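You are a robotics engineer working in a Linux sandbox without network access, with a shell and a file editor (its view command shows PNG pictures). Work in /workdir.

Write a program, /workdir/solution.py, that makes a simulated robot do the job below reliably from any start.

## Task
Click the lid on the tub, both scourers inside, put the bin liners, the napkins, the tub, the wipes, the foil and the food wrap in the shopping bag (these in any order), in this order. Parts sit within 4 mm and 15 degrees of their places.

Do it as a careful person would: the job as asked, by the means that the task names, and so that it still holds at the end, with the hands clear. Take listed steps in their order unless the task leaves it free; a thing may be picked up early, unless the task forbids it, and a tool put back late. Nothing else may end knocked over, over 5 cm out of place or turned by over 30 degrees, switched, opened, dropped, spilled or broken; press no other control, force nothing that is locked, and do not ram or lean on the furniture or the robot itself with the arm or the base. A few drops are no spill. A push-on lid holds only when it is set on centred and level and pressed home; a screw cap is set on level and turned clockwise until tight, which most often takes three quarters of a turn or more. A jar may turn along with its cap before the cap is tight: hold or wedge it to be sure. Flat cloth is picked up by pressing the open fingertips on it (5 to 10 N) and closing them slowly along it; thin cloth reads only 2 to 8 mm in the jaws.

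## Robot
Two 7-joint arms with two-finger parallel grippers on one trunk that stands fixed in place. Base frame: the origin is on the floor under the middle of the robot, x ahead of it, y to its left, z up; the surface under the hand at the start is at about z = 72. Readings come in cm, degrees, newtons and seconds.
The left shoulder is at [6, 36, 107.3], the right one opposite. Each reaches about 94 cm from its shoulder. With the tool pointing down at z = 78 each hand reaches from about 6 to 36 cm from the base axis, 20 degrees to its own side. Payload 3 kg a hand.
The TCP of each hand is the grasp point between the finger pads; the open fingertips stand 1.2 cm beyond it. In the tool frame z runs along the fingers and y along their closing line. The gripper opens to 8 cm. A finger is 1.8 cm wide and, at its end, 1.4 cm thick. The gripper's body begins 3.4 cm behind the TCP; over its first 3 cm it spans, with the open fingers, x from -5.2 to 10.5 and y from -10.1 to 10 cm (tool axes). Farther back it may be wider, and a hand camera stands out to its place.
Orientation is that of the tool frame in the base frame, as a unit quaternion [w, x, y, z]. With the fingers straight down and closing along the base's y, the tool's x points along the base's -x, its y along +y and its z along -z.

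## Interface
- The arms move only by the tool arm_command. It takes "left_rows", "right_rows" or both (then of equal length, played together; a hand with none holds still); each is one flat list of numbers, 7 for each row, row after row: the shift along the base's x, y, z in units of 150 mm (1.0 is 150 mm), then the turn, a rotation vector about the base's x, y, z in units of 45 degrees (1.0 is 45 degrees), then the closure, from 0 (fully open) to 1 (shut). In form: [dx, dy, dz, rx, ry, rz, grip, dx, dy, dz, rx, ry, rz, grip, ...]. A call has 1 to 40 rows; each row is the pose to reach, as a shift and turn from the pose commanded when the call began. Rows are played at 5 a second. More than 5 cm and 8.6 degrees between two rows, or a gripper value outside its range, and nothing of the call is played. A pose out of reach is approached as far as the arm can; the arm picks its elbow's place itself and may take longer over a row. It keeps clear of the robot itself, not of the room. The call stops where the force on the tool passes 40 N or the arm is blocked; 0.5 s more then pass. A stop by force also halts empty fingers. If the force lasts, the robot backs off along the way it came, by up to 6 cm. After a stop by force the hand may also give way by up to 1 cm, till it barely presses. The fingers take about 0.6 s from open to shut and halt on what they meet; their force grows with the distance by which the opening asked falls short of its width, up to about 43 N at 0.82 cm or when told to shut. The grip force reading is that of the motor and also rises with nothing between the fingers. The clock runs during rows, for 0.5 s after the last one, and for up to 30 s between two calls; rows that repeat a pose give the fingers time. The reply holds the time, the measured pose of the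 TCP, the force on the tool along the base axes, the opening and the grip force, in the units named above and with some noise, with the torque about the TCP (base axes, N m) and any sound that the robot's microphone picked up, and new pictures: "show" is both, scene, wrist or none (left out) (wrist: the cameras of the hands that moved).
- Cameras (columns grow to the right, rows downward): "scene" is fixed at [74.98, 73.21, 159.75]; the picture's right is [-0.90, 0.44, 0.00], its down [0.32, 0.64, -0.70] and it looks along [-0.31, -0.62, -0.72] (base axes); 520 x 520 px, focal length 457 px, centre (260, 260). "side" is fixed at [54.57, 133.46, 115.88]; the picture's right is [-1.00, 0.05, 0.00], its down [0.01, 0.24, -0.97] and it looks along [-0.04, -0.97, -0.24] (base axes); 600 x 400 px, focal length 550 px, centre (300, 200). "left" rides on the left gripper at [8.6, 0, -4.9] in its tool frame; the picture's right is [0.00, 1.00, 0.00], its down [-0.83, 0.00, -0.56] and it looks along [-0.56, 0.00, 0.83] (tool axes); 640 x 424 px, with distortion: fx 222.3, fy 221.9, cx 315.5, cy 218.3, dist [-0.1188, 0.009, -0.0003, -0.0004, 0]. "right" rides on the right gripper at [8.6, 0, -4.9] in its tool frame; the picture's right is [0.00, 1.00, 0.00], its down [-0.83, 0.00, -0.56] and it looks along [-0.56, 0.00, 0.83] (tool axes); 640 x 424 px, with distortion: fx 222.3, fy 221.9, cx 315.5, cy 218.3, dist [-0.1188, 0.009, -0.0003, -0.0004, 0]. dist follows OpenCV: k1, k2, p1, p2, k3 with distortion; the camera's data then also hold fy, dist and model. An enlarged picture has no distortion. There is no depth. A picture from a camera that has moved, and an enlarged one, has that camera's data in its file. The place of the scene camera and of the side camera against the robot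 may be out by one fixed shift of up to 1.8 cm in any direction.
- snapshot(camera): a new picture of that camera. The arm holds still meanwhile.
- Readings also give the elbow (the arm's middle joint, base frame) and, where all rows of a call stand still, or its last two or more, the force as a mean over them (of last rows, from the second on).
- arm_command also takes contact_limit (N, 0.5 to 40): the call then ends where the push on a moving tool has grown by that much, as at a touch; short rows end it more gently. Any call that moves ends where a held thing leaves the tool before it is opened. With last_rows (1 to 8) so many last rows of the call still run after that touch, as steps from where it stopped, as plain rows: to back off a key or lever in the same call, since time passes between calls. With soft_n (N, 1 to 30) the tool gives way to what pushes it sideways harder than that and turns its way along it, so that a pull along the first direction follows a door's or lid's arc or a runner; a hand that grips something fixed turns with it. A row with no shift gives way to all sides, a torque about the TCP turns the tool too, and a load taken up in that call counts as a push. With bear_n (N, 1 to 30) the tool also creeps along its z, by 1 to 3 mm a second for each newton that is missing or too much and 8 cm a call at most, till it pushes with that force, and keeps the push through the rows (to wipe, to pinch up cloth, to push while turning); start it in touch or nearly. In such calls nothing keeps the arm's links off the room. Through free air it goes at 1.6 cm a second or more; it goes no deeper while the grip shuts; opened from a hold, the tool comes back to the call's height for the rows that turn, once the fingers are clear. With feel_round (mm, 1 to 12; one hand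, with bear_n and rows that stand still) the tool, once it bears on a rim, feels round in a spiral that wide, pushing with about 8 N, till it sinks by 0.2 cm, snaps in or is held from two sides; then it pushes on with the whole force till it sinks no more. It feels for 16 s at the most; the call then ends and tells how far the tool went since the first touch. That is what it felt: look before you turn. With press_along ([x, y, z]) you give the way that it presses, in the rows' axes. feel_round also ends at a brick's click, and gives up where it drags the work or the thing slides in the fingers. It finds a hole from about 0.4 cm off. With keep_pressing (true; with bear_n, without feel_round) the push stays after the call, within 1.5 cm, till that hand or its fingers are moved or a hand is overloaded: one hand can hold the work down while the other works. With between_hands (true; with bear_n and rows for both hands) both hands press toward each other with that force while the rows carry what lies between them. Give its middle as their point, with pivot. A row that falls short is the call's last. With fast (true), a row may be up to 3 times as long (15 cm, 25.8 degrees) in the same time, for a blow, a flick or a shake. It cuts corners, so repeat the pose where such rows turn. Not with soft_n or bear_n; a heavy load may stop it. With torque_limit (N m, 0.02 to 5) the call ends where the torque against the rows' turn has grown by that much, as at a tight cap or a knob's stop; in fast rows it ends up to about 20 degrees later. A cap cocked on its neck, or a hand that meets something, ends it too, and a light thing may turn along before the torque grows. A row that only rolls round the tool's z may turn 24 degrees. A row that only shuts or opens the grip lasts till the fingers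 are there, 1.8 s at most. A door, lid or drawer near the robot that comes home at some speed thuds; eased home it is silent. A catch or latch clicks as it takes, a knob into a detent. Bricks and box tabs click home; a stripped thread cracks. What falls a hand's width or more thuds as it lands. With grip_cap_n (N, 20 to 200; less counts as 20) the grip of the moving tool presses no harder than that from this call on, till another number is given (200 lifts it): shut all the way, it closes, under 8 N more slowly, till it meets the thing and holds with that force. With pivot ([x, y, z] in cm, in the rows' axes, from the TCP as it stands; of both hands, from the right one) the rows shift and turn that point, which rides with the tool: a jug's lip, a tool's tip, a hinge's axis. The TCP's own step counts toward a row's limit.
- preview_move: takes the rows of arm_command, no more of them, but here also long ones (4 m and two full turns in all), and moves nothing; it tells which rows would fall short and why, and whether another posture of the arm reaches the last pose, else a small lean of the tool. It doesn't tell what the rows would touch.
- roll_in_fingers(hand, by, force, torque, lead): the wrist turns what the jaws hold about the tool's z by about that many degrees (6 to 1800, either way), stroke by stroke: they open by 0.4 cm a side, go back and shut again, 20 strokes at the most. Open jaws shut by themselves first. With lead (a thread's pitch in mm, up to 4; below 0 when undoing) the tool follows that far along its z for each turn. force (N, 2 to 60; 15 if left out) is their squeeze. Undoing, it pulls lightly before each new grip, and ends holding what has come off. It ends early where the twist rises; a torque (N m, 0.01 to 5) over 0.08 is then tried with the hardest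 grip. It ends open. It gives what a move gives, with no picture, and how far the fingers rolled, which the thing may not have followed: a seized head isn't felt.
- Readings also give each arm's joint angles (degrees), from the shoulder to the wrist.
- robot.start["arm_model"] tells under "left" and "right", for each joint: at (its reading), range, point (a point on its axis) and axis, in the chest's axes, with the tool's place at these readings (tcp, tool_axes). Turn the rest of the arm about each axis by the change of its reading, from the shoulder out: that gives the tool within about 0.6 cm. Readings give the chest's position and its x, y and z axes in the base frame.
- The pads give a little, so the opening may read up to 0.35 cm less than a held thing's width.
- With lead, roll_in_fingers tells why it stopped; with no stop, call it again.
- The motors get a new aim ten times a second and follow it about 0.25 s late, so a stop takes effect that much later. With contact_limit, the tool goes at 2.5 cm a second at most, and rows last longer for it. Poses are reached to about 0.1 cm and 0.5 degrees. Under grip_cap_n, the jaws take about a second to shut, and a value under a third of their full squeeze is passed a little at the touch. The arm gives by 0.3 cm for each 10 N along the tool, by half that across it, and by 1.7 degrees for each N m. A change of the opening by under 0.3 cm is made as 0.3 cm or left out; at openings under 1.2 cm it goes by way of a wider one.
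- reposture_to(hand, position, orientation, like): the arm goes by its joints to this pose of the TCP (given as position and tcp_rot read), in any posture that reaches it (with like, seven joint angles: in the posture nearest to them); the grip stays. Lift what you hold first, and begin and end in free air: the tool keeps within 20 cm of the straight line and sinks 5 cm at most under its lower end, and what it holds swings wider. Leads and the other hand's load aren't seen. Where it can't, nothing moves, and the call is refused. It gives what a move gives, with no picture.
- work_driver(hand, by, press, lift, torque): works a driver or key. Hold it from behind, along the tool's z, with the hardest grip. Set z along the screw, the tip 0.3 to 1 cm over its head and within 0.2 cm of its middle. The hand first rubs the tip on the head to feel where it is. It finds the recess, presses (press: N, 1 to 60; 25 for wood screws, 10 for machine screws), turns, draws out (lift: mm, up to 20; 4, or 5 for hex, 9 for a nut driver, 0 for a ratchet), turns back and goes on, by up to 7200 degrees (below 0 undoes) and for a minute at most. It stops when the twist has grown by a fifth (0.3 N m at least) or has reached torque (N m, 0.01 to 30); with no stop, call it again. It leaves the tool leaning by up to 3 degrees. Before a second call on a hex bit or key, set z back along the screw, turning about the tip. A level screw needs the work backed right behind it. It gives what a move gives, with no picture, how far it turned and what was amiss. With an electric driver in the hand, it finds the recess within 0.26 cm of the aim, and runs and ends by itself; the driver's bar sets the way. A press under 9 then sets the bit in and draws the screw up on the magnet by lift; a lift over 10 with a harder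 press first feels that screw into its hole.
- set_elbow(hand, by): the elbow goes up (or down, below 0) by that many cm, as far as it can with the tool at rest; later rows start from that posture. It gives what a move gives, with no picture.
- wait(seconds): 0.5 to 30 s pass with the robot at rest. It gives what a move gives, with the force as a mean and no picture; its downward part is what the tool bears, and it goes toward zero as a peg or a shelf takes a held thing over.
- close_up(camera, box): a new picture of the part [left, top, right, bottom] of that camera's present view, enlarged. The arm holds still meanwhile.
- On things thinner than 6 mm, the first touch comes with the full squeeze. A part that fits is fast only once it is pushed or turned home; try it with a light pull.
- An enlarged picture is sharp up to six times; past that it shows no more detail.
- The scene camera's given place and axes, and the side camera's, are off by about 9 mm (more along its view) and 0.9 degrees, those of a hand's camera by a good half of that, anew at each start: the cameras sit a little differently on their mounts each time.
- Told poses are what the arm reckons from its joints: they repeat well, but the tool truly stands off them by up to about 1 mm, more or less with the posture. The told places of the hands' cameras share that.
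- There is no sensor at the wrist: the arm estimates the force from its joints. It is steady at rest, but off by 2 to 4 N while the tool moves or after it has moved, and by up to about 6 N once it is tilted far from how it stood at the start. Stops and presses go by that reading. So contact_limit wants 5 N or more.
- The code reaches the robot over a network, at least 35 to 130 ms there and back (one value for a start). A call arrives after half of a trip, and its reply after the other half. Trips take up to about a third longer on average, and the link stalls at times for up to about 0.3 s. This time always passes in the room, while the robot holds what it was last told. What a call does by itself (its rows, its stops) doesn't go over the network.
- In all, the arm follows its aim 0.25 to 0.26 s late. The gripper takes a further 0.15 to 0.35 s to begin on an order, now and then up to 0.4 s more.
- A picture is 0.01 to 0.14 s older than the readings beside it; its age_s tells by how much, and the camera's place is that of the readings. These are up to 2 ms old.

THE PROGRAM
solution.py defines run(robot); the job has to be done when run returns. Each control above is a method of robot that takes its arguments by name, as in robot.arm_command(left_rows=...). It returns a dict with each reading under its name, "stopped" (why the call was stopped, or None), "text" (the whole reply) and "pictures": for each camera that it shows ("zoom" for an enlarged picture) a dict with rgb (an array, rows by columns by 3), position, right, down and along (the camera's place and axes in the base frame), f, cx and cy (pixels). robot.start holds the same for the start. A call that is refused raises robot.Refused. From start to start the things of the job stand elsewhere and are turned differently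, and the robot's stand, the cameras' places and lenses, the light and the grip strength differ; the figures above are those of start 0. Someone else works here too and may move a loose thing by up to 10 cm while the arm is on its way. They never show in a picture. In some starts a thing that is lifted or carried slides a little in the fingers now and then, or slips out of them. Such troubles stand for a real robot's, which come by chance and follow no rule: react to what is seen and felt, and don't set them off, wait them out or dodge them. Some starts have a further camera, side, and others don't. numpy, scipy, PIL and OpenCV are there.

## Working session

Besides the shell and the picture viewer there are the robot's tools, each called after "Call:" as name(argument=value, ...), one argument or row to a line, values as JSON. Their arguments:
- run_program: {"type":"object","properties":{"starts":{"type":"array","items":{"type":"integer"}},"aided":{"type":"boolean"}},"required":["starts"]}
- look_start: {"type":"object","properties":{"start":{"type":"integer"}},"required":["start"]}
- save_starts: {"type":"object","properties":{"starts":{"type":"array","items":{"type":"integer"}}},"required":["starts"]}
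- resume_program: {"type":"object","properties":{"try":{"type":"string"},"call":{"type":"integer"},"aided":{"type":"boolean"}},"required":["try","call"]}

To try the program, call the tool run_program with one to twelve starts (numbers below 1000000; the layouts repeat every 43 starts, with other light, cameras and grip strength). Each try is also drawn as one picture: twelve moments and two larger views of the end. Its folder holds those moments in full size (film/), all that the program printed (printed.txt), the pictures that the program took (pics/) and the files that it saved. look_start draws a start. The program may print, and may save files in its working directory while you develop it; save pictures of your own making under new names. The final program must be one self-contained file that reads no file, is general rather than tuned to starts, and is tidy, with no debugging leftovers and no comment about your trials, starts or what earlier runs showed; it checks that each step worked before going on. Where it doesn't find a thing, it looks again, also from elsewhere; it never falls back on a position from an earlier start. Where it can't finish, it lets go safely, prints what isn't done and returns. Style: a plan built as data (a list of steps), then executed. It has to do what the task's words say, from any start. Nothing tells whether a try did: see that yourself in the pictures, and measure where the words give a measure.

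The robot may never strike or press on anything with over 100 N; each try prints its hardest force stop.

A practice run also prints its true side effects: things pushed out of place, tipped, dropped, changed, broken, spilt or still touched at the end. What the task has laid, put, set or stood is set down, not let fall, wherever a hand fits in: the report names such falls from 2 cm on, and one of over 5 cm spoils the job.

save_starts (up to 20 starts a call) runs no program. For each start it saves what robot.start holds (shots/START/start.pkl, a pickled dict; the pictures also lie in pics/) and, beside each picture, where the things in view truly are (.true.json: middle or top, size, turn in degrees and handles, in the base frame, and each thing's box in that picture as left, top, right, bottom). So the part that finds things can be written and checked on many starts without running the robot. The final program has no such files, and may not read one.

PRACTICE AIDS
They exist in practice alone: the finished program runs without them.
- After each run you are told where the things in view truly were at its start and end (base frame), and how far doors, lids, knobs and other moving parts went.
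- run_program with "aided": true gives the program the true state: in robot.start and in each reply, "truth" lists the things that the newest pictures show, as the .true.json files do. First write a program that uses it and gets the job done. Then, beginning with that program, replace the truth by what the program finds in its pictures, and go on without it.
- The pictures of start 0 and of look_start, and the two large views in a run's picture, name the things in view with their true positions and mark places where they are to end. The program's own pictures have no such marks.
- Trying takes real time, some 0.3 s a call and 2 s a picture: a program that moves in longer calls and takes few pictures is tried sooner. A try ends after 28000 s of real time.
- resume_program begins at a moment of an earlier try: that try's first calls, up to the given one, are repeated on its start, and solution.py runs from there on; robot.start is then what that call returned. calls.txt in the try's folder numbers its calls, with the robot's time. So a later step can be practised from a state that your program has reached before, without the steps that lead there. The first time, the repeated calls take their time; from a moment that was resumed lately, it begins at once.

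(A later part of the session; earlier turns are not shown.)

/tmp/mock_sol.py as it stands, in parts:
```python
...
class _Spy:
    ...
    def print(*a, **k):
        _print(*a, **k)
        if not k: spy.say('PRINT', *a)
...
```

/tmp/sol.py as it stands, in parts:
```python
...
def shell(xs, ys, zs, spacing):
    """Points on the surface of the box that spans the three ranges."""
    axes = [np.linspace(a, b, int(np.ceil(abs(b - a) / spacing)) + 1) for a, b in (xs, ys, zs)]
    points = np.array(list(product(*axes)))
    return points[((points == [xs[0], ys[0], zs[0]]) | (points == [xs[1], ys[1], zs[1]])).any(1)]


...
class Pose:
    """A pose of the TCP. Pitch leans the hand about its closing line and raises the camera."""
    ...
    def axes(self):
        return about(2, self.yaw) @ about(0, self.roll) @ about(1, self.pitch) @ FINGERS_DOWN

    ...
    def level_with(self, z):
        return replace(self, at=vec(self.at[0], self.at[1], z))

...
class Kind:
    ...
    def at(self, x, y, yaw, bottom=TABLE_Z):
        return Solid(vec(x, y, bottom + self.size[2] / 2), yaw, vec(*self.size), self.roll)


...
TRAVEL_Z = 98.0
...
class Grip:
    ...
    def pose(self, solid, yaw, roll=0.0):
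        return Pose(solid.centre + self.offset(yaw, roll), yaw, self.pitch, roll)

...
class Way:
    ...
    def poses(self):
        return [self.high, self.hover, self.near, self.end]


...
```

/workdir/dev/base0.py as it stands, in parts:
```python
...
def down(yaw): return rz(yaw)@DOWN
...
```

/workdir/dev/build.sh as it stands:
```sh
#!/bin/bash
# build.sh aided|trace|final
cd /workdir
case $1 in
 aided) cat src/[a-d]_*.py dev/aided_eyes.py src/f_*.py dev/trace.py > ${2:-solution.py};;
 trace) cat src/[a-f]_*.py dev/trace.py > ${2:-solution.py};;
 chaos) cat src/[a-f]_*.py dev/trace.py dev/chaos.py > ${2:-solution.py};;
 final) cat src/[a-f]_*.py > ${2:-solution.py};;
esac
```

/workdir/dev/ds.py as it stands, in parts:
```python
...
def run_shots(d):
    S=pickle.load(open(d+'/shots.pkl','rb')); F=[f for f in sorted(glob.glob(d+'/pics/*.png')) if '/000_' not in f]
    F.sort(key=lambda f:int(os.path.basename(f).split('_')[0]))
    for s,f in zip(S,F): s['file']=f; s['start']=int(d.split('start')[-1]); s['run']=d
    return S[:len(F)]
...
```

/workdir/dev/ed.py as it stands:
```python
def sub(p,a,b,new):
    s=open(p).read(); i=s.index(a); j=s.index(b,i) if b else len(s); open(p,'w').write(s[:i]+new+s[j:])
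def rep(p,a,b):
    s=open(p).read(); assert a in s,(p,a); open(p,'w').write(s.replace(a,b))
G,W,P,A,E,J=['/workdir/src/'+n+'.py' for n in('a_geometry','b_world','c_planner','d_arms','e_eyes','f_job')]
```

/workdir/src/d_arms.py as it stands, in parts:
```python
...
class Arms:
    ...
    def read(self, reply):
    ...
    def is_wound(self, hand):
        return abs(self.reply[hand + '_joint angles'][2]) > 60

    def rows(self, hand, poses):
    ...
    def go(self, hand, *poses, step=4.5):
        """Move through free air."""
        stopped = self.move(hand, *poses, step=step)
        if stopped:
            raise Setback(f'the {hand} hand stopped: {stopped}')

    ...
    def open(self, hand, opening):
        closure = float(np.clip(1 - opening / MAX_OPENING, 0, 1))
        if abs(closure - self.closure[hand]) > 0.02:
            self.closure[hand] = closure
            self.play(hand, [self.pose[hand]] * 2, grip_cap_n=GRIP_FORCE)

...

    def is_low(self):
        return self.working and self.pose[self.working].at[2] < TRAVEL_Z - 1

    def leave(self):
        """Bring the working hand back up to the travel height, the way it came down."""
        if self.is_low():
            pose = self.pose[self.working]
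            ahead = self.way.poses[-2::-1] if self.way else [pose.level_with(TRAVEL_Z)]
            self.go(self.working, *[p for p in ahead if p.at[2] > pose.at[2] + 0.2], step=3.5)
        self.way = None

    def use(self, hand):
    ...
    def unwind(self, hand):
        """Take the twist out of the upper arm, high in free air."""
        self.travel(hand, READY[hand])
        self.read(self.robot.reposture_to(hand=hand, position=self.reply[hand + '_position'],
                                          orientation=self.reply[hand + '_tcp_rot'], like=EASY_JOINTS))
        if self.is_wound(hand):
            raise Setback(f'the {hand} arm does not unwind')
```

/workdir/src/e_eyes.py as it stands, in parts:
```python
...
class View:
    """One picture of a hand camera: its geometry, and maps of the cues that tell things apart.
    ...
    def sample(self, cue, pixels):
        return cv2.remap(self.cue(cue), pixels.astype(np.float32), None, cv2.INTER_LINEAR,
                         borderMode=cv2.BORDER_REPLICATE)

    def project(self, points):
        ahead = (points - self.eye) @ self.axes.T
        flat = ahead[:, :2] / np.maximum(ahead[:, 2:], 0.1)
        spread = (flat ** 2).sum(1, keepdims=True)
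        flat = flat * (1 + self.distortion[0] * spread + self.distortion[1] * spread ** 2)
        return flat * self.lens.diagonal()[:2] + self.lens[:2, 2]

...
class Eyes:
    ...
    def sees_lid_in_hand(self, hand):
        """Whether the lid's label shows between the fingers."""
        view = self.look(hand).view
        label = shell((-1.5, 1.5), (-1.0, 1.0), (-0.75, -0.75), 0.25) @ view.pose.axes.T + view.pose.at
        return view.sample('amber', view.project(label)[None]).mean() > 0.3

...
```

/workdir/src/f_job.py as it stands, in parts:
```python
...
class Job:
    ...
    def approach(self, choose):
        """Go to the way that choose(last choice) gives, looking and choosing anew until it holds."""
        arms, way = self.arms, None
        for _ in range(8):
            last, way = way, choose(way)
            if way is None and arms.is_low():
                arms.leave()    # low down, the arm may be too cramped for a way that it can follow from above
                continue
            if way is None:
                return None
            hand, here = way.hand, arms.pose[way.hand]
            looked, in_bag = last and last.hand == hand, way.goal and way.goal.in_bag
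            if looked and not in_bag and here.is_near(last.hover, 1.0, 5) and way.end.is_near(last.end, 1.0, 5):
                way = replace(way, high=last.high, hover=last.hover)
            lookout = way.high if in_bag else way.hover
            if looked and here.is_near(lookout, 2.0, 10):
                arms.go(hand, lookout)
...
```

```bash
cd /workdir && export OMP_NUM_THREADS=1 && cat > /tmp/det.py <<'EOF'
NOVIS=1
exec(open('/workdir/dev/vis.py').read())
import glob
pos=[];neg=[]
for d in sorted(glob.glob('/workdir/runs/09[12]_start*')+glob.glob('/workdir/runs/08[45]_start*')):
    try: S=run_shots(d)
    except Exception as e: continue
    for s in S:
        if 'mount' not in s: continue
        inhand=s['load'] and s['load'][0] in('lid','closed tub')
        if s['load'] and not inhand: continue
        if not inhand and not(s['step'].startswith(('set_lid','click')) or 'closed' in s['step']): continue
        try: v=View(pic(s),Pose(**s['pose']),s['mount'])
        except Exception as e: continue
        label=shell((-1.5,1.5),(-1.0,1.0),(-0.75,-0.75),0.25)@v.pose.axes.T+v.pose.at
        x=float(v.sample('amber',v.project(label)[None]).mean())
        (pos if inhand else neg).append((round(x,2),d.split('/')[-1],s['n'],s['step'],round(s['pose']['at'][2],1)))
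pos.sort();neg.sort()
print(len(pos),pos[:12]);print(len(neg),neg[-12:])
EOF
timeout 550 python3 /tmp/det.py
```

```text
73 [(0.28, '084_start224', 93, 'set_lid_on []', np.float64(81.6)), (0.31, '091_start3', 81, 'set_lid_on []', np.float64(83.6)), (0.39, '092_start18', 88, 'set_lid_on []', np.float64(83.5)), (0.4, '084_start239', 87, 'set_lid_on []', np.float64(83.4)), (0.43, '091_start18', 88, 'set_lid_on []', np.float64(83.6)), (0.45, '092_start7', 98, 'set_lid_on []', np.float64(83.5)), (0.47, '092_start93', 88, 'set_lid_on []', np.float64(83.6)), (0.51, '091_start30', 97, 'set_lid_on []', np.float64(83.5)), (0.51, '092_start239', 110, 'set_lid_on []', np.float64(83.5)), (0.54, '092_start67', 109, 'set_lid_on []', np.float64(83.5)), (0.56, '084_start248', 95, 'set_lid_on []', np.float64(83.6)), (0.56, '091_start7', 405, 'recover []', np.float64(81.4))]
387 [(0.22, '084_start238', 117, 'click_lid []', np.float64(77.7)), (0.23, '091_start7', 253, 'click_lid []', np.float64(77.7)), (0.24, '091_start18', 103, 'click_lid []', np.float64(77.7)), (0.24, '092_start143', 193, 'click_lid []', np.float64(77.8)), (0.25, '091_start7', 277, 'click_lid []', np.float64(77.6)), (0.25, '091_start7', 714, 'click_lid []', np.float64(77.6)), (0.26, '091_start7', 690, 'click_lid []', np.float64(77.6)), (0.27, '084_start224', 137, 'click_lid []', np.float64(77.7)), (0.3, '092_start7', 117, 'click_lid []', np.float64(77.7)), (0.6, '092_start7', 360, "put_in_bag ['closed tub']", np.float64(98.0)), (0.65, '092_start7', 363, "put_in_bag ['closed tub']", np.float64(112.2)), (0.65, '092_start7', 366, "put_in_bag ['closed tub']", np.float64(112.0))]
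```

```bash
cd /workdir && export OMP_NUM_THREADS=1 && echo "print([n for n in neg if n[-1]>80][-10:])" >> /tmp/det.py && timeout 550 python3 /tmp/det.py | tail -1; sed -i 's/view.project(label)\[None\]).mean() > 0.3/view.project(label)[None]).mean() > 0.2/' src/e_eyes.py; python3 dev/resume.py 092_7 351
```

```text
[(0.01, '084_start224', 410, "put_in_bag ['closed tub']", np.float64(98.0)), (0.01, '091_start13', 403, "put_in_bag ['closed tub']", np.float64(98.0)), (0.01, '092_start22', 325, "put_in_bag ['closed tub']", np.float64(98.0)), (0.02, '084_start242', 353, "put_in_bag ['closed tub']", np.float64(98.0)), (0.02, '084_start242', 380, "put_in_bag ['closed tub']", np.float64(98.1)), (0.02, '092_start13', 342, "put_in_bag ['closed tub']", np.float64(98.0)), (0.04, '091_start22', 404, "put_in_bag ['closed tub']", np.float64(98.0)), (0.6, '092_start7', 360, "put_in_bag ['closed tub']", np.float64(98.0)), (0.65, '092_start7', 363, "put_in_bag ['closed tub']", np.float64(112.2)), (0.65, '092_start7', 366, "put_in_bag ['closed tub']", np.float64(112.0))]
resume at 351 put_in_bag ['closed tub'] load ('closed tub', {'along': np.float64(-0.3623466631435291), 'rise': np.float64(2.749919000358308), 'pitch': -15.0, 'tilt': 0.0})
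```

Call:
resume_program(
  try="092_start7",
  call=351,
  aided=true,
)

```text
start 7: the program ran to its end; ended at 528 s after 53 calls; force stops 0; side effects: none; picture: runs/095_start7/film.png
truly, at the start (base frame, cm): tub middle [39.6, 16.6, 73.0], turned 133.0 degrees; steel scourer middle [39.3, 40.6, 73.7], turned 142.0 degrees; steel scourer middle [51.7, 19.4, 73.7], turned -32.0 degrees; tub lid middle [64.1, 24.3, 73.4], turned -30.0 degrees; bin liners middle [70.2, 10.3, 74.6], turned 49.0 degrees; shopping bag middle [47.4, -9.0, 79.2]; napkins middle [72.4, -26.4, 74.1], turned 104.0 degrees; wipes middle [57.4, -50.0, 73.6], turned -111.0 degrees; foil middle [36.5, -38.9, 74.1], turned -92.0 degrees; food wrap middle [46.1, -40.9, 74.1], turned 2.0 degrees
truly, at the end (base frame, cm): tub middle [48.6, -10.0, 81.0], turned 39.0 degrees; steel scourer middle [46.8, -11.8, 81.9], turned -61.0 degrees; steel scourer middle [50.6, -8.7, 82.1], turned -175.0 degrees; tub lid middle [48.7, -10.2, 82.8], turned -141.0 degrees; bin liners middle [43.8, -0.7, 74.6], turned -46.0 degrees; shopping bag middle [46.7, -8.9, 79.3]; napkins middle [50.0, -5.4, 78.3]; wipes middle [47.1, -13.6, 77.8]; foil middle [46.7, -7.6, 74.1], turned -138.0 degrees; food wrap middle [47.9, -16.0, 74.2], turned 130.0 degrees
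Setback: no sign of the closed tub on the table
Done.
end 528.0
```

```bash
cd /workdir && cut -c1-220 runs/095_start7/log.txt
```

```text
#0 t=0 ===== find_things []
#0 t=0 PRINT Setback: no sign of the closed tub on the table
#0 t=0 ===== recover []
#0 t=0 free_spots 18.0s closed tub ('left', 'right') 80
#1 t=0 placement 2.2s closed tub right c1.2 [ 48.5 -35.   76.9] y60 p-15 r0 o8.0 -0.36 step[0. 0.]
#2 t=479.1 r 7 [48.4, -34.97, 97.97] F [0.2, -0.1, -1.0] w 5.82 ff 9.1 q [47, -25, -51, 154, -10, 36, -56] 
#3 t=479.1 seen 0.0s   
#4 t=479.1 placement 0.9s closed tub right c1.1 [ 48.5 -35.   76.9] y60 p-15 r0 o8.0 -0.36 step[0. 0.]
#5 t=482.4 r 6 [48.53, -34.95, 84.14] F [1.0, 2.5, 0.4] w 5.84 ff 8.8 q [116, -14, -120, 156, 8, 11, -73] 
#6 t=482.4 seen 0.0s   
#7 t=482.4 placement 0.1s closed tub right c1.0 [ 48.5 -35.   76.9] y60 p-15 r0 o8.0 -0.36 step[0. 0.]
#8 t=483.5 r 1 [48.45, -35.06, 84.16] F [0.5, 1.4, -0.5] w 5.84 ff 8.9 q [116, -14, -120, 156, 8, 11, -73] 
#9 t=485.3 r 6 [48.46, -35.02, 78.43] F [1.5, 0.4, 0.1] w 5.84 ff 8.8 q [137, -24, -144, 154, -2, 1, -67] 
#10 t=487.3 r 7 [48.46, -35.08, 77.08] F [3.0, 1.2, -1.0] w 5.85 ff 8.3 q [140, -26, -146, 153, -2, 0, -68] {'contact_limit': 8}
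#11 t=488.7 r 2 [48.47, -35.07, 77.06] F [3.2, 1.4, -1.2] w 8.0 ff 0.1 q [140, -26, -146, 153, -2, 0, -68] 
#12 t=490.1 r 4 [48.43, -34.99, 80.52] F [0.5, -0.4, -0.8] w 8.0 ff 0.0 q [130, -20, -136, 155, -1, 5, -68] 
#13 t=491.3 r 3 [48.53, -34.98, 84.2] F [-0.1, 1.1, -0.2] w 8.0 ff 0.1 q [116, -14, -120, 156, 7, 11, -72] 
#15 t=491.3 seen 0.1s closed t (49.7,-35.0,63) d0.17 e0.23  
#16 t=493.5 r 5 [48.37, -35.09, 97.99] F [0.6, 0.2, 0.2] w 8.0 ff 0.1 q [44, -24, -48, 154, -7, 35, -58] 
#17 t=493.5 seen 0.1s   
#17 t=493.5 ===== put_in_bag ['closed tub']
#19 t=493.5 transfer 0.1s closed tub right c0.5 [ 49.7 -35.   75.6] y63 p0 r0 o8.0 0.0 step[0. 0.]
#20 t=494.6 r 1 [49.66, -34.95, 97.99] F [1.7, 1.4, -0.4] w 8.0 ff 0.0 q [47, -21, -50, 151, -4, 36, -62] 
#21 t=494.6 seen 0.1s   
#23 t=494.6 transfer 0.0s closed tub right c0.5 [ 49.7 -35.   75.6] y63 p0 r0 o8.0 0.0 step[0. 0.]
#24 t=497.1 r 6 [49.68, -35.04, 82.76] F [0.2, 0.8, 1.1] w 8.0 ff 0.1 q [59, 20, -54, 146, 69, 31, -118] 
#25 t=497.1 seen 0.1s closed t (49.7,-35.0,63) d0.16 e0.22  
#27 t=497.1 transfer 0.0s closed tub right c0.4 [ 49.7 -35.   75.6] y63 p0 r0 o8.0 0.0 step[0. 0.]
#28 t=498.2 r 1 [49.67, -35.06, 82.8] F [0.3, 0.6, 0.3] w 8.0 ff 0.0 q [60, 20, -54, 147, 69, 31, -118] 
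#29 t=499.4 r 3 [49.73, -34.98, 79.2] F [3.0, -0.9, 0.5] w 8.0 ff 0.1 q [55, 28, -48, 144, 80, 32, -127] 
#30 t=499.4 LASTLOOK closed tub | merit 0.79 seen 1.00 doubt 0.16 shift 0.02
#31 t=502.5 r 12 [49.76, -34.99, 75.62] F [0.2, -1.0, -1.2] w 8.0 ff 0.2 q [60, 39, -47, 140, 70, 30, -110] {'contact_limit': 8}
#32 t=503.9 r 2 [49.76, -34.98, 75.63] F [0.2, -1.0, -0.9] w 6.31 ff 0.1 q [60, 39, -47, 140, 70, 30, -110] 
#33 t=505.1 r 2 [49.76, -34.98, 75.63] F [0.3, -1.1, -1.0] w 5.8 ff 6.6 q [60, 39, -47, 140, 70, 30, -110] 
#34 t=506.3 r 3 [49.71, -35.02, 79.24] F [1.8, -1.8, -3.8] w 5.8 ff 6.8 q [54, 27, -48, 144, 80, 32, -126] 
#35 t=507.5 r 3 [49.67, -35.07, 82.75] F [0.6, 0.3, -1.3] w 5.8 ff 6.6 q [60, 21, -55, 146, 69, 31, -118] 
#36 t=507.5 placement 0.0s closed tub right c0.4 [ 47.4 -10.2  85.9] y45 p-15 r0 o6.5 -0.36 step[-0.2  0.1]
#37 t=509.7 r 6 [49.69, -35.04, 98.06] F [1.9, -0.5, -2.0] w 5.8 ff 6.9 q [48, -22, -51, 151, -4, 36, -62] 
#38 t=511.7 r 7 [47.18, -9.95, 97.96] F [1.9, 0.7, -2.6] w 5.8 ff 7.1 q [54, -8, -23, 147, 1, 26, -15] 
#39 t=511.7 seen 0.1s @wipes (47.0,-13.5,172) d0.22 e0.20  
#40 t=511.7 placement 0.0s closed tub right c0.3 [ 47.4 -10.2  85.9] y45 p-15 r0 o6.5 -0.36 step[-0.2  0.1]
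#41 t=512.8 r 1 [47.21, -10.17, 98.05] F [1.6, -0.4, -1.2] w 5.8 ff 6.8 q [54, -9, -23, 148, 1, 26, -15] 
#42 t=514.8 r 7 [47.42, -10.23, 87.37] F [1.2, -0.6, 1.4] w 5.8 ff 6.9 q [54, 9, -18, 148, 28, 10, -36] 
#43 t=517.0 r 7 [47.41, -10.23, 85.98] F [0.9, -0.4, -2.0] w 5.8 ff 6.2 q [53, 12, -16, 147, 37, 9, -44] {'contact_limit': 8}
#44 t=518.2 r 2 [47.4, -10.21, 85.98] F [0.8, -0.5, -1.1] w 6.5 ff 0.0 q [53, 12, -16, 147, 37, 9, -44] 
#45 t=519.4 r 3 [47.41, -10.21, 87.9] F [0.4, 1.2, -1.0] w 6.5 ff 0.1 q [57, 8, -21, 148, 29, 12, -36] 
#46 t=520.2 r 1 [47.21, -10.14, 88.78] F [-0.8, -0.7, -1.0] w 6.5 ff 0.0 q [58, 6, -23, 149, 25, 12, -34] 
#48 t=521.7 r 4 [47.2, -10.06, 98.05] F [2.7, 1.3, -1.8] w 6.5 ff 0.0 q [56, -9, -25, 148, 0, 26, -14] 
#49 t=521.7 seen 1.4s @closed  (48.9,-10.0,40) d0.20 e0.29  
#50 t=521.7 viewpoint 0.0s right [ 48.1  -8.1 112.1] y30 p0 r0
#51 t=524.8 r 5 [48.06, -8.06, 112.06] F [-0.1, 0.6, -1.3] w 6.5 ff 0.0 q [53, -10, -18, 122, -4, 68, 6] 
#52 t=524.8 seen 0.1s @closed  (48.8,-10.1,40) d0.20 e0.21; bag (46.5,-9.1,0) d0.30 e0.49  droop []
#52 t=524.8 ===== withdraw []
#53 t=528.0 r 12 [32.0, -47.95, 133.98] F [0.3, 0.3, 0.9] w 6.5 ff 0.1 q [33, -52, -26, 115, -22, 113, 7] 
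#53 t=528.0 PRINT Done.
```

```bash
cd /workdir && python3 dev/resume.py 092_7 351 "job.attempt(Job.set_down, lambda: job.planner.bag_goals('closed tub', 0))"
```

```text
resume at 351 put_in_bag ['closed tub'] load ('closed tub', {'along': np.float64(-0.3623466631435291), 'rise': np.float64(2.749919000358308), 'pitch': -15.0, 'tilt': 0.0})
```

Call:
resume_program(
  try="092_start7",
  call=351,
  aided=true,
)

```text
start 7: the program ran to its end; ended at 481 s after 19 calls; force stops 0; side effects: none; picture: runs/096_start7/film.png
truly, at the start (base frame, cm): tub middle [39.6, 16.6, 73.0], turned 133.0 degrees; steel scourer middle [39.3, 40.6, 73.7], turned 142.0 degrees; steel scourer middle [51.7, 19.4, 73.7], turned -32.0 degrees; tub lid middle [64.1, 24.3, 73.4], turned -30.0 degrees; bin liners middle [70.2, 10.3, 74.6], turned 49.0 degrees; shopping bag middle [47.4, -9.0, 79.2]; napkins middle [72.4, -26.4, 74.1], turned 104.0 degrees; wipes middle [57.4, -50.0, 73.6], turned -111.0 degrees; foil middle [36.5, -38.9, 74.1], turned -92.0 degrees; food wrap middle [46.1, -40.9, 74.1], turned 2.0 degrees
truly, at the end (base frame, cm): tub middle [47.7, -10.1, 80.9], turned 43.0 degrees; steel scourer middle [45.9, -12.0, 81.8], turned -58.0 degrees; steel scourer middle [49.5, -8.7, 82.2], turned -170.0 degrees; tub lid middle [47.7, -10.3, 82.7], turned -137.0 degrees; bin liners middle [43.8, -0.7, 74.6], turned -47.0 degrees; shopping bag middle [46.7, -8.9, 79.3]; napkins middle [49.8, -5.3, 78.3]; wipes middle [47.1, -13.6, 77.8]; foil middle [46.6, -7.5, 74.2], turned -138.0 degrees; food wrap middle [47.8, -16.0, 74.2], turned 130.0 degrees
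Done.
end 480.9
```

```bash
cd /workdir && cut -c1-200 runs/096_start7/log.txt; python3 dev/resume.py 092_93 324
```

```text
#0 t=0 ===== set_down [<function _run.<locals>.<lambda> at 0x7f6fea53df80>]
#1 t=0 placement 0.0s closed tub right c0.3 [ 47.4 -10.2  85.9] y45 p-15 r0 o6.5 -0.36 step[-0.2  0.1]
#2 t=457.8 r 1 [47.26, -10.06, 97.94] F [0.7, 0.4, -1.9] w 5.82 ff 8.2 q [56, -9, -25, 148, 1, 25, -15] 
#3 t=457.8 seen 0.1s @wipes (47.0,-13.6,172) d0.22 e0.19  
#4 t=457.8 placement 0.0s closed tub right c0.3 [ 47.4 -10.2  85.9] y45 p-15 r0 o6.5 -0.36 step[-0.2  0.1]
#5 t=458.9 r 1 [47.17, -10.08, 98.02] F [1.0, 0.5, -2.4] w 5.82 ff 7.9 q [56, -9, -24, 147, 0, 26, -15] 
#6 t=461.0 r 7 [47.43, -10.19, 87.42] F [0.7, 0.8, -1.4] w 5.82 ff 8.8 q [59, 9, -23, 148, 32, 11, -39] 
#7 t=463.0 r 7 [47.39, -10.2, 85.97] F [1.7, 1.1, -1.7] w 5.84 ff 8.8 q [55, 12, -18, 147, 39, 10, -45] {'contact_limit': 8}
#8 t=464.2 r 2 [47.38, -10.21, 85.95] F [1.7, 1.1, -1.6] w 6.54 ff 0.1 q [55, 12, -18, 146, 39, 10, -45] 
#9 t=465.3 r 3 [47.37, -10.26, 87.84] F [2.0, 0.6, -1.7] w 6.54 ff 0.0 q [59, 8, -23, 148, 30, 11, -38] 
#10 t=466.1 r 1 [47.26, -10.04, 88.86] F [2.0, 0.7, -0.2] w 6.53 ff 0.1 q [61, 6, -26, 148, 25, 13, -33] 
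#12 t=467.1 r 1 [47.36, -10.26, 87.91] F [3.9, 0.7, 1.3] w 6.54 ff 0.1 q [59, 8, -23, 148, 30, 11, -38] 
#13 t=472.0 r 22 [47.45, -10.22, 82.98] F [0.7, 0.2, 0.1] w 6.54 ff 0.2 q [51, 17, -12, 144, 50, 7, -54] {'contact_limit': 8}
#14 t=473.6 r 5 [47.39, -10.24, 87.85] F [2.1, -0.8, -1.6] w 6.54 ff 0.1 q [60, 8, -24, 148, 31, 12, -38] 
#15 t=474.4 r 1 [47.16, -10.05, 88.85] F [1.3, -0.8, -0.4] w 6.54 ff 0.1 q [62, 6, -26, 149, 26, 12, -34] 
#17 t=475.9 r 4 [47.26, -10.14, 98.02] F [1.7, -0.2, -1.2] w 6.54 ff 0.1 q [60, -9, -29, 148, -2, 26, -13] 
#18 t=475.9 seen 1.4s @closed  (47.8,-10.2,44) d0.19 e0.19  
#18 t=475.9 ===== withdraw []
#19 t=480.9 r 14 [31.96, -48.0, 133.95] F [0.2, 2.4, -1.4] w 6.54 ff 0.1 q [28, -50, -24, 115, -20, 112, 4] 
#19 t=480.9 PRINT Done.
resume at 324 put_in_bag ['closed tub'] load None
```

Call:
resume_program(
  try="092_start93",
  call=324,
  aided=true,
)

```text
start 93: the program ran to its end; ended at 481 s after 73 calls; force stops 0; side effects: none; picture: runs/097_start93/film.png
truly, at the start (base frame, cm): tub middle [39.6, 16.6, 73.0], turned 133.0 degrees; steel scourer middle [39.3, 40.7, 73.7], turned 142.0 degrees; steel scourer middle [51.7, 19.4, 73.7], turned -32.0 degrees; tub lid middle [64.1, 24.3, 73.4], turned -29.0 degrees; bin liners middle [70.2, 10.4, 74.6], turned 49.0 degrees; shopping bag middle [47.4, -9.0, 79.2]; napkins middle [72.4, -26.3, 74.1], turned 104.0 degrees; wipes middle [57.4, -50.0, 73.6], turned -111.0 degrees; foil middle [36.5, -38.8, 74.1], turned -92.0 degrees; food wrap middle [46.1, -40.9, 74.1], turned 2.0 degrees
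truly, at the end (base frame, cm): tub middle [39.3, 16.2, 73.0], turned 133.0 degrees; steel scourer middle [37.6, 18.1, 74.1], turned 98.0 degrees; steel scourer middle [40.9, 14.4, 74.1], turned -13.0 degrees; tub lid middle [39.3, 16.2, 74.9], turned -47.0 degrees; bin liners middle [43.7, -1.3, 74.6], turned -46.0 degrees; shopping bag middle [46.7, -9.0, 79.3]; napkins middle [50.5, -6.5, 78.3]; wipes middle [47.6, -14.0, 77.8]; foil middle [46.7, -7.9, 74.1], turned -139.0 degrees; food wrap middle [47.1, -16.6, 74.2], turned 129.0 degrees
Setback: there is no way into the bag for the closed tub in this grip
Setback: there is no free place for the closed tub
Setback: there is no free place for the closed tub
Setback: there is no free place for the closed tub
Setback: there is no free place for the closed tub
Setback: there is no free place for the closed tub
Not done: find the things; bag the closed tub
end 480.7
```

```bash
cd /workdir && cut -c1-200 runs/097_start93/log.txt
```

```text
#0 t=0 ===== put_in_bag ['closed tub']
#2 t=0 transfer 0.3s closed tub left c0.6 [39.6 15.9 75.6] y-48 p0 r0 o8.0 0.0 step[0. 0.]
#3 t=421.1 l 6 [39.54, 15.92, 98.0] F [0.8, 0.0, -0.5] w 8.0 ff 0.1 q [18, -26, 15, 163, 22, 29, -34] 
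#4 t=421.9 l 1 [39.66, 15.9, 97.99] F [0.1, 0.0, 0.1] w 8.0 ff 0.0 q [18, -25, 15, 163, 22, 29, -34] 
#5 t=421.9 seen 0.1s   
#7 t=421.9 transfer 0.1s closed tub left c0.7 [39.6 15.9 75.6] y-48 p0 r0 o8.0 0.0 step[0. 0.]
#8 t=424.2 l 6 [39.58, 15.87, 82.83] F [1.7, -0.5, 0.2] w 8.0 ff 0.0 q [25, 9, 18, 157, 73, -1, -79] 
#9 t=424.2 seen 0.0s   
#11 t=424.2 transfer 0.1s closed tub left c0.6 [39.6 15.9 75.6] y-48 p0 r0 o8.0 0.0 step[0. 0.]
#12 t=425.4 l 1 [39.58, 15.85, 82.79] F [0.8, -1.1, -0.7] w 8.0 ff 0.1 q [27, 8, 15, 158, 66, -1, -72] 
#13 t=426.7 l 3 [39.61, 15.95, 79.31] F [0.8, 0.2, -0.2] w 8.0 ff 0.0 q [26, 18, 16, 145, 113, -3, -121] 
#14 t=426.7 LASTLOOK closed tub | merit 0.78 seen 1.00 doubt 0.18 shift 0.08
#15 t=430.0 l 12 [39.62, 15.89, 75.47] F [1.1, -0.5, -0.6] w 8.0 ff 0.1 q [-2, 43, 43, 128, 121, -32, -140] {'contact_limit': 8}
#16 t=432.4 l 2 [39.61, 15.9, 75.47] F [1.2, -0.4, -0.4] w 6.18 ff 0.1 q [-2, 43, 43, 128, 121, -32, -140] 
#17 t=433.6 l 2 [39.61, 15.9, 75.47] F [1.2, -0.4, -0.4] w 5.8 ff 17.7 q [-2, 43, 43, 128, 121, -32, -140] 
#18 t=434.9 l 3 [39.64, 16.11, 79.31] F [2.1, 0.4, -1.1] w 5.8 ff 17.5 q [20, 20, 21, 143, 120, -6, -129] 
#19 t=436.1 l 3 [39.49, 15.69, 82.78] F [2.0, -0.8, -1.7] w 5.8 ff 17.5 q [-12, 22, 54, 143, 118, -17, -132] 
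#20 t=436.1 preview left hand would fall short: row 1, 2, 3, 4, 5 (row 1: joint 5, 6 at its end (1 is at the shoulder); short by 1.9 cm and 5.0 degrees; another posture of the arm reaches the last pos
#21 t=436.1 preview left hand would fall short: row 1, 2, 3, 4, 5 (row 1: joint 6, 7 at its end (1 is at the shoulder); short by 3.5 cm and 10.0 degrees; another posture of the arm reaches the last po
#21 t=436.1 placement 0.1s closed tub None
#22 t=438.2 l 6 [39.52, 16.01, 96.43] F [0.5, -0.7, -0.8] w 5.8 ff 17.5 q [-57, 12, 92, 133, 164, -33, -182]  left hand out of reach, approached as far as the arm can: row 6 (row 6: joint 5, 6 at its 
#23 t=438.2 preview left hand would fall short: row 1, 2, 3, 4, 5 (row 1: joint 5, 6 at its end (1 is at the shoulder); short by 10.3 cm and 35.0 degrees; another posture of the arm reaches the last p
#24 t=438.2 preview left hand would fall short: row 1, 2, 3, 4, 5 (row 1: joint 5, 6 at its end (1 is at the shoulder); short by 12.2 cm and 40.0 degrees; another posture of the arm reaches the last p
#24 t=438.2 placement 0.1s closed tub None
#25 t=439.2 l 1 [39.54, 16.0, 96.51] F [0.4, -0.4, -1.0] w 5.8 ff 17.5 q [-58, 12, 93, 133, 164, -33, -182]  left hand out of reach, approached as far as the arm can: row 1 (row 1: joint 5, 6 at its e
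#26 t=439.2 preview left hand would fall short: row 1, 2, 3, 4, 5 (row 1: joint 5, 6 at its end (1 is at the shoulder); short by 10.3 cm and 35.0 degrees; another posture of the arm reaches the last p
#27 t=439.2 preview left hand would fall short: row 1, 2, 3, 4, 5 (row 1: joint 5, 6 at its end (1 is at the shoulder); short by 12.2 cm and 40.0 degrees; another posture of the arm reaches the last p
#27 t=439.2 placement 0.1s closed tub None
#28 t=440.3 l 1 [39.49, 16.02, 96.72] F [0.4, -1.1, -0.6] w 5.8 ff 18.2 q [-60, 12, 95, 133, 164, -33, -182]  left hand out of reach, approached as far as the arm can: row 1 (row 1: joint 5, 6 at its 
#29 t=440.3 preview left hand would fall short: row 1, 2, 3, 4, 5 (row 1: joint 5, 6 at its end (1 is at the shoulder); short by 10.3 cm and 35.0 degrees; another posture of the arm reaches the last p
#30 t=440.3 preview left hand would fall short: row 1, 2, 3, 4, 5 (row 1: joint 5, 6 at its end (1 is at the shoulder); short by 11.3 cm and 37.0 degrees; another posture of the arm reaches the last p
#30 t=440.3 placement 0.1s closed tub None
#31 t=441.3 l 1 [39.46, 16.04, 97.16] F [1.6, -0.6, -0.7] w 5.8 ff 17.5 q [-64, 12, 100, 134, 164, -33, -182]  left hand out of reach, approached as far as the arm can: row 1 (row 1: joint 5, 6 at its
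#32 t=441.3 preview left hand would fall short: row 1, 2, 3, 4, 5 (row 1: joint 5, 6 at its end (1 is at the shoulder); short by 10.3 cm and 35.0 degrees; another posture of the arm reaches the last p
#33 t=441.3 preview left hand would fall short: row 1, 2, 3, 4, 5 (row 1: joint 5, 6 at its end (1 is at the shoulder); short by 11.3 cm and 37.0 degrees; another posture of the arm reaches the last p
#33 t=441.3 placement 0.1s closed tub None
#33 t=441.3 PRINT Setback: there is no way into the bag for the closed tub in this grip
#33 t=441.3 ===== recover []
#33 t=441.3 free_spots 3.2s closed tub ('left', 'right') 80
#34 t=441.3 preview left hand would fall short: row 1 (row 1: joint 5, 6 at its end (1 is at the shoulder); short by 1.1 cm and 11.0 degrees; another posture of the arm reaches the last pose)
#35 t=441.3 preview left hand would fall short: row 1, 2 (row 1: joint 5, 6 at its end (1 is at the shoulder); short by 1.3 cm and 37.0 degrees; another posture of the arm reaches the last pose)
#36 t=441.3 preview left hand would fall short: row 1, 2, 3, 4, 5 (row 1: joint 5, 6 at its end (1 is at the shoulder); short by 0.7 cm and 32.0 degrees; another posture of the arm reaches the last po
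#37 t=441.3 preview left hand would fall short: row 1 (row 1: joint 5, 6 at its end (1 is at the shoulder); short by 2.4 cm and 9.0 degrees; another posture of the arm reaches the last pose)
#38 t=441.3 preview left hand would fall short: row 1, 2 (row 1: joint 5, 6 at its end (1 is at the shoulder); short by 1.9 cm and 20.0 degrees; another posture of the arm reaches the last pose)
#39 t=441.3 preview left hand would fall short: row 1, 2, 3 (row 1: joint 5, 6 at its end (1 is at the shoulder); short by 0.5 cm and 8.0 degrees; another posture of the arm reaches the last pose)
#39 t=441.3 placement 0.4s closed tub None
#40 t=441.3 preview left hand would fall short: row 1 (row 1: joint 5, 6 at its end (1 is at the shoulder); short by 0.8 cm and 2.0 degrees; another posture of the arm reaches the last pose)
#40 t=441.3 placement 0.0s closed tub None
#40 t=441.3 PRINT Setback: there is no free place for the closed tub
#40 t=441.3 ===== recover []
#40 t=441.3 free_spots 3.2s closed tub ('left', 'right') 80
#41 t=441.3 preview left hand would fall short: row 1 (row 1: joint 5, 6 at its end (1 is at the shoulder); short by 1.1 cm and 11.0 degrees; another posture of the arm reaches the last pose)
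#42 t=441.3 preview left hand would fall short: row 1, 2 (row 1: joint 5, 6 at its end (1 is at the shoulder); short by 1.3 cm and 37.0 degrees; another posture of the arm reaches the last pose)
#43 t=441.3 preview left hand would fall short: row 1, 2, 3, 4, 5 (row 1: joint 5, 6 at its end (1 is at the shoulder); short by 0.7 cm and 32.0 degrees; another posture of the arm reaches the last po
#44 t=441.3 preview left hand would fall short: row 1 (row 1: joint 5, 6 at its end (1 is at the shoulder); short by 2.4 cm and 9.0 degrees; another posture of the arm reaches the last pose)
#45 t=441.3 preview left hand would fall short: row 1, 2 (row 1: joint 5, 6 at its end (1 is at the shoulder); short by 1.9 cm and 20.0 degrees; another posture of the arm reaches the last pose)
#46 t=441.3 preview left hand would fall short: row 1, 2, 3 (row 1: joint 5, 6 at its end (1 is at the shoulder); short by 0.5 cm and 8.0 degrees; another posture of the arm reaches the last pose)
#46 t=441.3 placement 0.4s closed tub None
#47 t=441.3 preview left hand would fall short: row 1 (row 1: joint 5, 6 at its end (1 is at the shoulder); short by 0.8 cm and 2.0 degrees; another posture of the arm reaches the last pose)
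#47 t=441.3 placement 0.0s closed tub None
#47 t=441.3 PRINT Setback: there is no free place for the closed tub
#47 t=441.3 ===== recover []
#47 t=441.3 free_spots 3.2s closed tub ('left', 'right') 80
#48 t=441.3 preview left hand would fall short: row 1 (row 1: joint 5, 6 at its end (1 is at the shoulder); short by 1.1 cm and 11.0 degrees; another posture of the arm reaches the last pose)
#49 t=441.3 preview left hand would fall short: row 1, 2 (row 1: joint 5, 6 at its end (1 is at the shoulder); short by 1.3 cm and 37.0 degrees; another posture of the arm reaches the last pose)
#50 t=441.3 preview left hand would fall short: row 1, 2, 3, 4, 5 (row 1: joint 5, 6 at its end (1 is at the shoulder); short by 0.7 cm and 32.0 degrees; another posture of the arm reaches the last po
#51 t=441.3 preview left hand would fall short: row 1 (row 1: joint 5, 6 at its end (1 is at the shoulder); short by 2.4 cm and 9.0 degrees; another posture of the arm reaches the last pose)
#52 t=441.3 preview left hand would fall short: row 1, 2 (row 1: joint 5, 6 at its end (1 is at the shoulder); short by 1.9 cm and 20.0 degrees; another posture of the arm reaches the last pose)
#53 t=441.3 preview left hand would fall short: row 1, 2, 3 (row 1: joint 5, 6 at its end (1 is at the shoulder); short by 0.5 cm and 8.0 degrees; another posture of the arm reaches the last pose)
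#53 t=441.3 placement 0.4s closed tub None
#54 t=441.3 preview left hand would fall short: row 1 (row 1: joint 5, 6 at its end (1 is at the shoulder); short by 0.8 cm and 2.0 degrees; another posture of the arm reaches the last pose)
#54 t=441.3 placement 0.0s closed tub None
#54 t=441.3 PRINT Setback: there is no free place for the closed tub
#54 t=441.3 ===== recover []
#54 t=441.3 free_spots 3.1s closed tub ('left', 'right') 80
#55 t=441.3 preview left hand would fall short: row 1 (row 1: joint 5, 6 at its end (1 is at the shoulder); short by 1.1 cm and 11.0 degrees; another posture of the arm reaches the last pose)
#56 t=441.3 preview left hand would fall short: row 1, 2 (row 1: joint 5, 6 at its end (1 is at the shoulder); short by 1.3 cm and 37.0 degrees; another posture of the arm reaches the last pose)
#57 t=441.3 preview left hand would fall short: row 1, 2, 3, 4, 5 (row 1: joint 5, 6 at its end (1 is at the shoulder); short by 0.7 cm and 32.0 degrees; another posture of the arm reaches the last po
#58 t=441.3 preview left hand would fall short: row 1 (row 1: joint 5, 6 at its end (1 is at the shoulder); short by 2.4 cm and 9.0 degrees; another posture of the arm reaches the last pose)
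#59 t=441.3 preview left hand would fall short: row 1, 2 (row 1: joint 5, 6 at its end (1 is at the shoulder); short by 1.9 cm and 20.0 degrees; another posture of the arm reaches the last pose)
#60 t=441.3 preview left hand would fall short: row 1, 2, 3 (row 1: joint 5, 6 at its end (1 is at the shoulder); short by 0.5 cm and 8.0 degrees; another posture of the arm reaches the last pose)
#60 t=441.3 placement 0.4s closed tub None
#61 t=441.3 preview left hand would fall short: row 1 (row 1: joint 5, 6 at its end (1 is at the shoulder); short by 0.8 cm and 2.0 degrees; another posture of the arm reaches the last pose)
#61 t=441.3 placement 0.0s closed tub None
#61 t=441.3 PRINT Setback: there is no free place for the closed tub
#61 t=441.3 ===== recover []
#61 t=441.3 free_spots 3.2s closed tub ('left', 'right') 80
#62 t=441.3 preview left hand would fall short: row 1 (row 1: joint 5, 6 at its end (1 is at the shoulder); short by 1.1 cm and 11.0 degrees; another posture of the arm reaches the last pose)
#63 t=441.3 preview left hand would fall short: row 1, 2 (row 1: joint 5, 6 at its end (1 is at the shoulder); short by 1.3 cm and 37.0 degrees; another posture of the arm reaches the last pose)
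#64 t=441.3 preview left hand would fall short: row 1, 2, 3, 4, 5 (row 1: joint 5, 6 at its end (1 is at the shoulder); short by 0.7 cm and 32.0 degrees; another posture of the arm reaches the last po
#65 t=441.3 preview left hand would fall short: row 1 (row 1: joint 5, 6 at its end (1 is at the shoulder); short by 2.4 cm and 9.0 degrees; another posture of the arm reaches the last pose)
#66 t=441.3 preview left hand would fall short: row 1, 2 (row 1: joint 5, 6 at its end (1 is at the shoulder); short by 1.9 cm and 20.0 degrees; another posture of the arm reaches the last pose)
#67 t=441.3 preview left hand would fall short: row 1, 2, 3 (row 1: joint 5, 6 at its end (1 is at the shoulder); short by 0.5 cm and 8.0 degrees; another posture of the arm reaches the last pose)
#67 t=441.3 placement 0.4s closed tub None
#68 t=441.3 preview left hand would fall short: row 1 (row 1: joint 5, 6 at its end (1 is at the shoulder); short by 0.8 cm and 2.0 degrees; another posture of the arm reaches the last pose)
#68 t=441.3 placement 0.0s closed tub None
#68 t=441.3 PRINT Setback: there is no free place for the closed tub
#68 t=441.3 ===== withdraw []
#69 t=471.8 l 40 [39.5, 16.02, 77.48] F [1.3, -0.3, -0.6] w 5.8 ff 17.9 q [33, 22, 6, 141, 133, 0, -142] {'contact_limit': 8}
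#70 t=473.6 l 9 [39.36, 16.08, 75.45] F [1.3, -0.1, -0.6] w 5.8 ff 17.3 q [39, 25, 0, 140, 136, 2, -145] {'contact_limit': 8} stopped in row 6 (left hand): the force on the tool changed by as much as 
#71 t=475.0 l 2 [39.36, 16.07, 75.45] F [1.4, -0.2, -0.6] w 8.0 ff 0.0 q [39, 25, 0, 140, 136, 2, -145] 
#72 t=477.7 l 8 [39.38, 16.15, 98.06] F [1.1, -0.7, -0.4] w 8.0 ff 0.0 q [10, -28, 24, 164, 31, 28, -40] 
#73 t=480.7 l 12 [31.93, 47.94, 133.91] F [1.2, -1.1, -0.2] w 8.0 ff 0.0 q [-22, -42, -1, 116, -1, 106, -24] 
#73 t=480.7 PRINT Not done: find the things; bag the closed tub
```

```bash
cd /workdir && cat > /tmp/e.py <<'EOF'
exec(open('/workdir/dev/ed.py').read())
rep(J, '''            if way is None and arms.is_low():
                arms.leave()    # low down, the arm may be too cramped for a way that it can follow from above
                continue
''', '''            if way is None and self.load and arms.is_wound(arms.working):
                arms.unwind(arms.working)       # a last resort, since the load swings wide
                continue
''')
rep(A, '''    def is_low(self):
        return self.working and self.pose[self.working].at[2] < TRAVEL_Z - 1

    def leave(self):
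        """Bring the working hand back up to the travel height, the way it came down."""
        if self.is_low():
            pose = self.pose[self.working]
            ahead = self.way.poses[-2::-1] if self.way else [pose.level_with(TRAVEL_Z)]
            self.go(self.working, *[p for p in ahead if p.at[2] > pose.at[2] + 0.2], step=3.5)
''','''    def leave(self):
        """Bring the working hand back up to the travel height, the way it came down."""
        hand = self.working
        if hand and self.pose[hand].at[2] < TRAVEL_Z - 1:
            pose = self.pose[hand]
            ahead = self.way.poses[-2::-1] if self.way else [pose.level_with(TRAVEL_Z)]
            self.go(hand, *[p for p in ahead if p.at[2] > pose.at[2] + 0.2], step=3.5)
''')
rep(A, '''        return abs(self.reply[hand + '_joint angles'][2]) > 60
''', '''        """Whether the upper arm is twisted or the wrist has flipped over."""
        joints = self.reply[hand + '_joint angles']
        return abs(joints[2]) > 60 or abs(joints[4]) > 100
''')
rep(A, 'Take the twist out of the upper arm, high', 'Take the twist out of the arm, high')
EOF
python3 /tmp/e.py; python3 dev/resume.py 092_93 324
```

```text
resume at 324 put_in_bag ['closed tub'] load None
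```

Call:
resume_program(
  try="092_start93",
  call=324,
  aided=true,
)

```text
start 93: the program ran to its end; ended at 481 s after 71 calls; force stops 0; side effects: none; picture: runs/098_start93/film.png
truly, at the start (base frame, cm): tub middle [39.6, 16.6, 73.0], turned 133.0 degrees; steel scourer middle [39.3, 40.7, 73.7], turned 142.0 degrees; steel scourer middle [51.7, 19.4, 73.7], turned -32.0 degrees; tub lid middle [64.1, 24.3, 73.4], turned -29.0 degrees; bin liners middle [70.2, 10.4, 74.6], turned 49.0 degrees; shopping bag middle [47.4, -9.0, 79.2]; napkins middle [72.4, -26.3, 74.1], turned 104.0 degrees; wipes middle [57.4, -50.0, 73.6], turned -111.0 degrees; foil middle [36.5, -38.8, 74.1], turned -92.0 degrees; food wrap middle [46.1, -40.9, 74.1], turned 2.0 degrees
truly, at the end (base frame, cm): tub middle [39.9, 16.7, 73.0], turned 136.0 degrees; steel scourer middle [38.1, 18.4, 74.1], turned 101.0 degrees; steel scourer middle [41.6, 15.0, 74.1], turned -10.0 degrees; tub lid middle [39.9, 16.7, 74.9], turned -45.0 degrees; bin liners middle [43.7, -1.3, 74.6], turned -46.0 degrees; shopping bag middle [46.7, -9.0, 79.3]; napkins middle [50.5, -6.5, 78.3]; wipes middle [47.6, -14.0, 77.8]; foil middle [46.7, -7.9, 74.1], turned -139.0 degrees; food wrap middle [47.1, -16.6, 74.2], turned 129.0 degrees
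Setback: it found no way there; nothing moved
Setback: it found no way there; nothing moved
Setback: it found no way there; nothing moved
Setback: it found no way there; nothing moved
Setback: it found no way there; nothing moved
Setback: it found no way there; nothing moved
Not done: find the things; bag the closed tub
end 481.2
```

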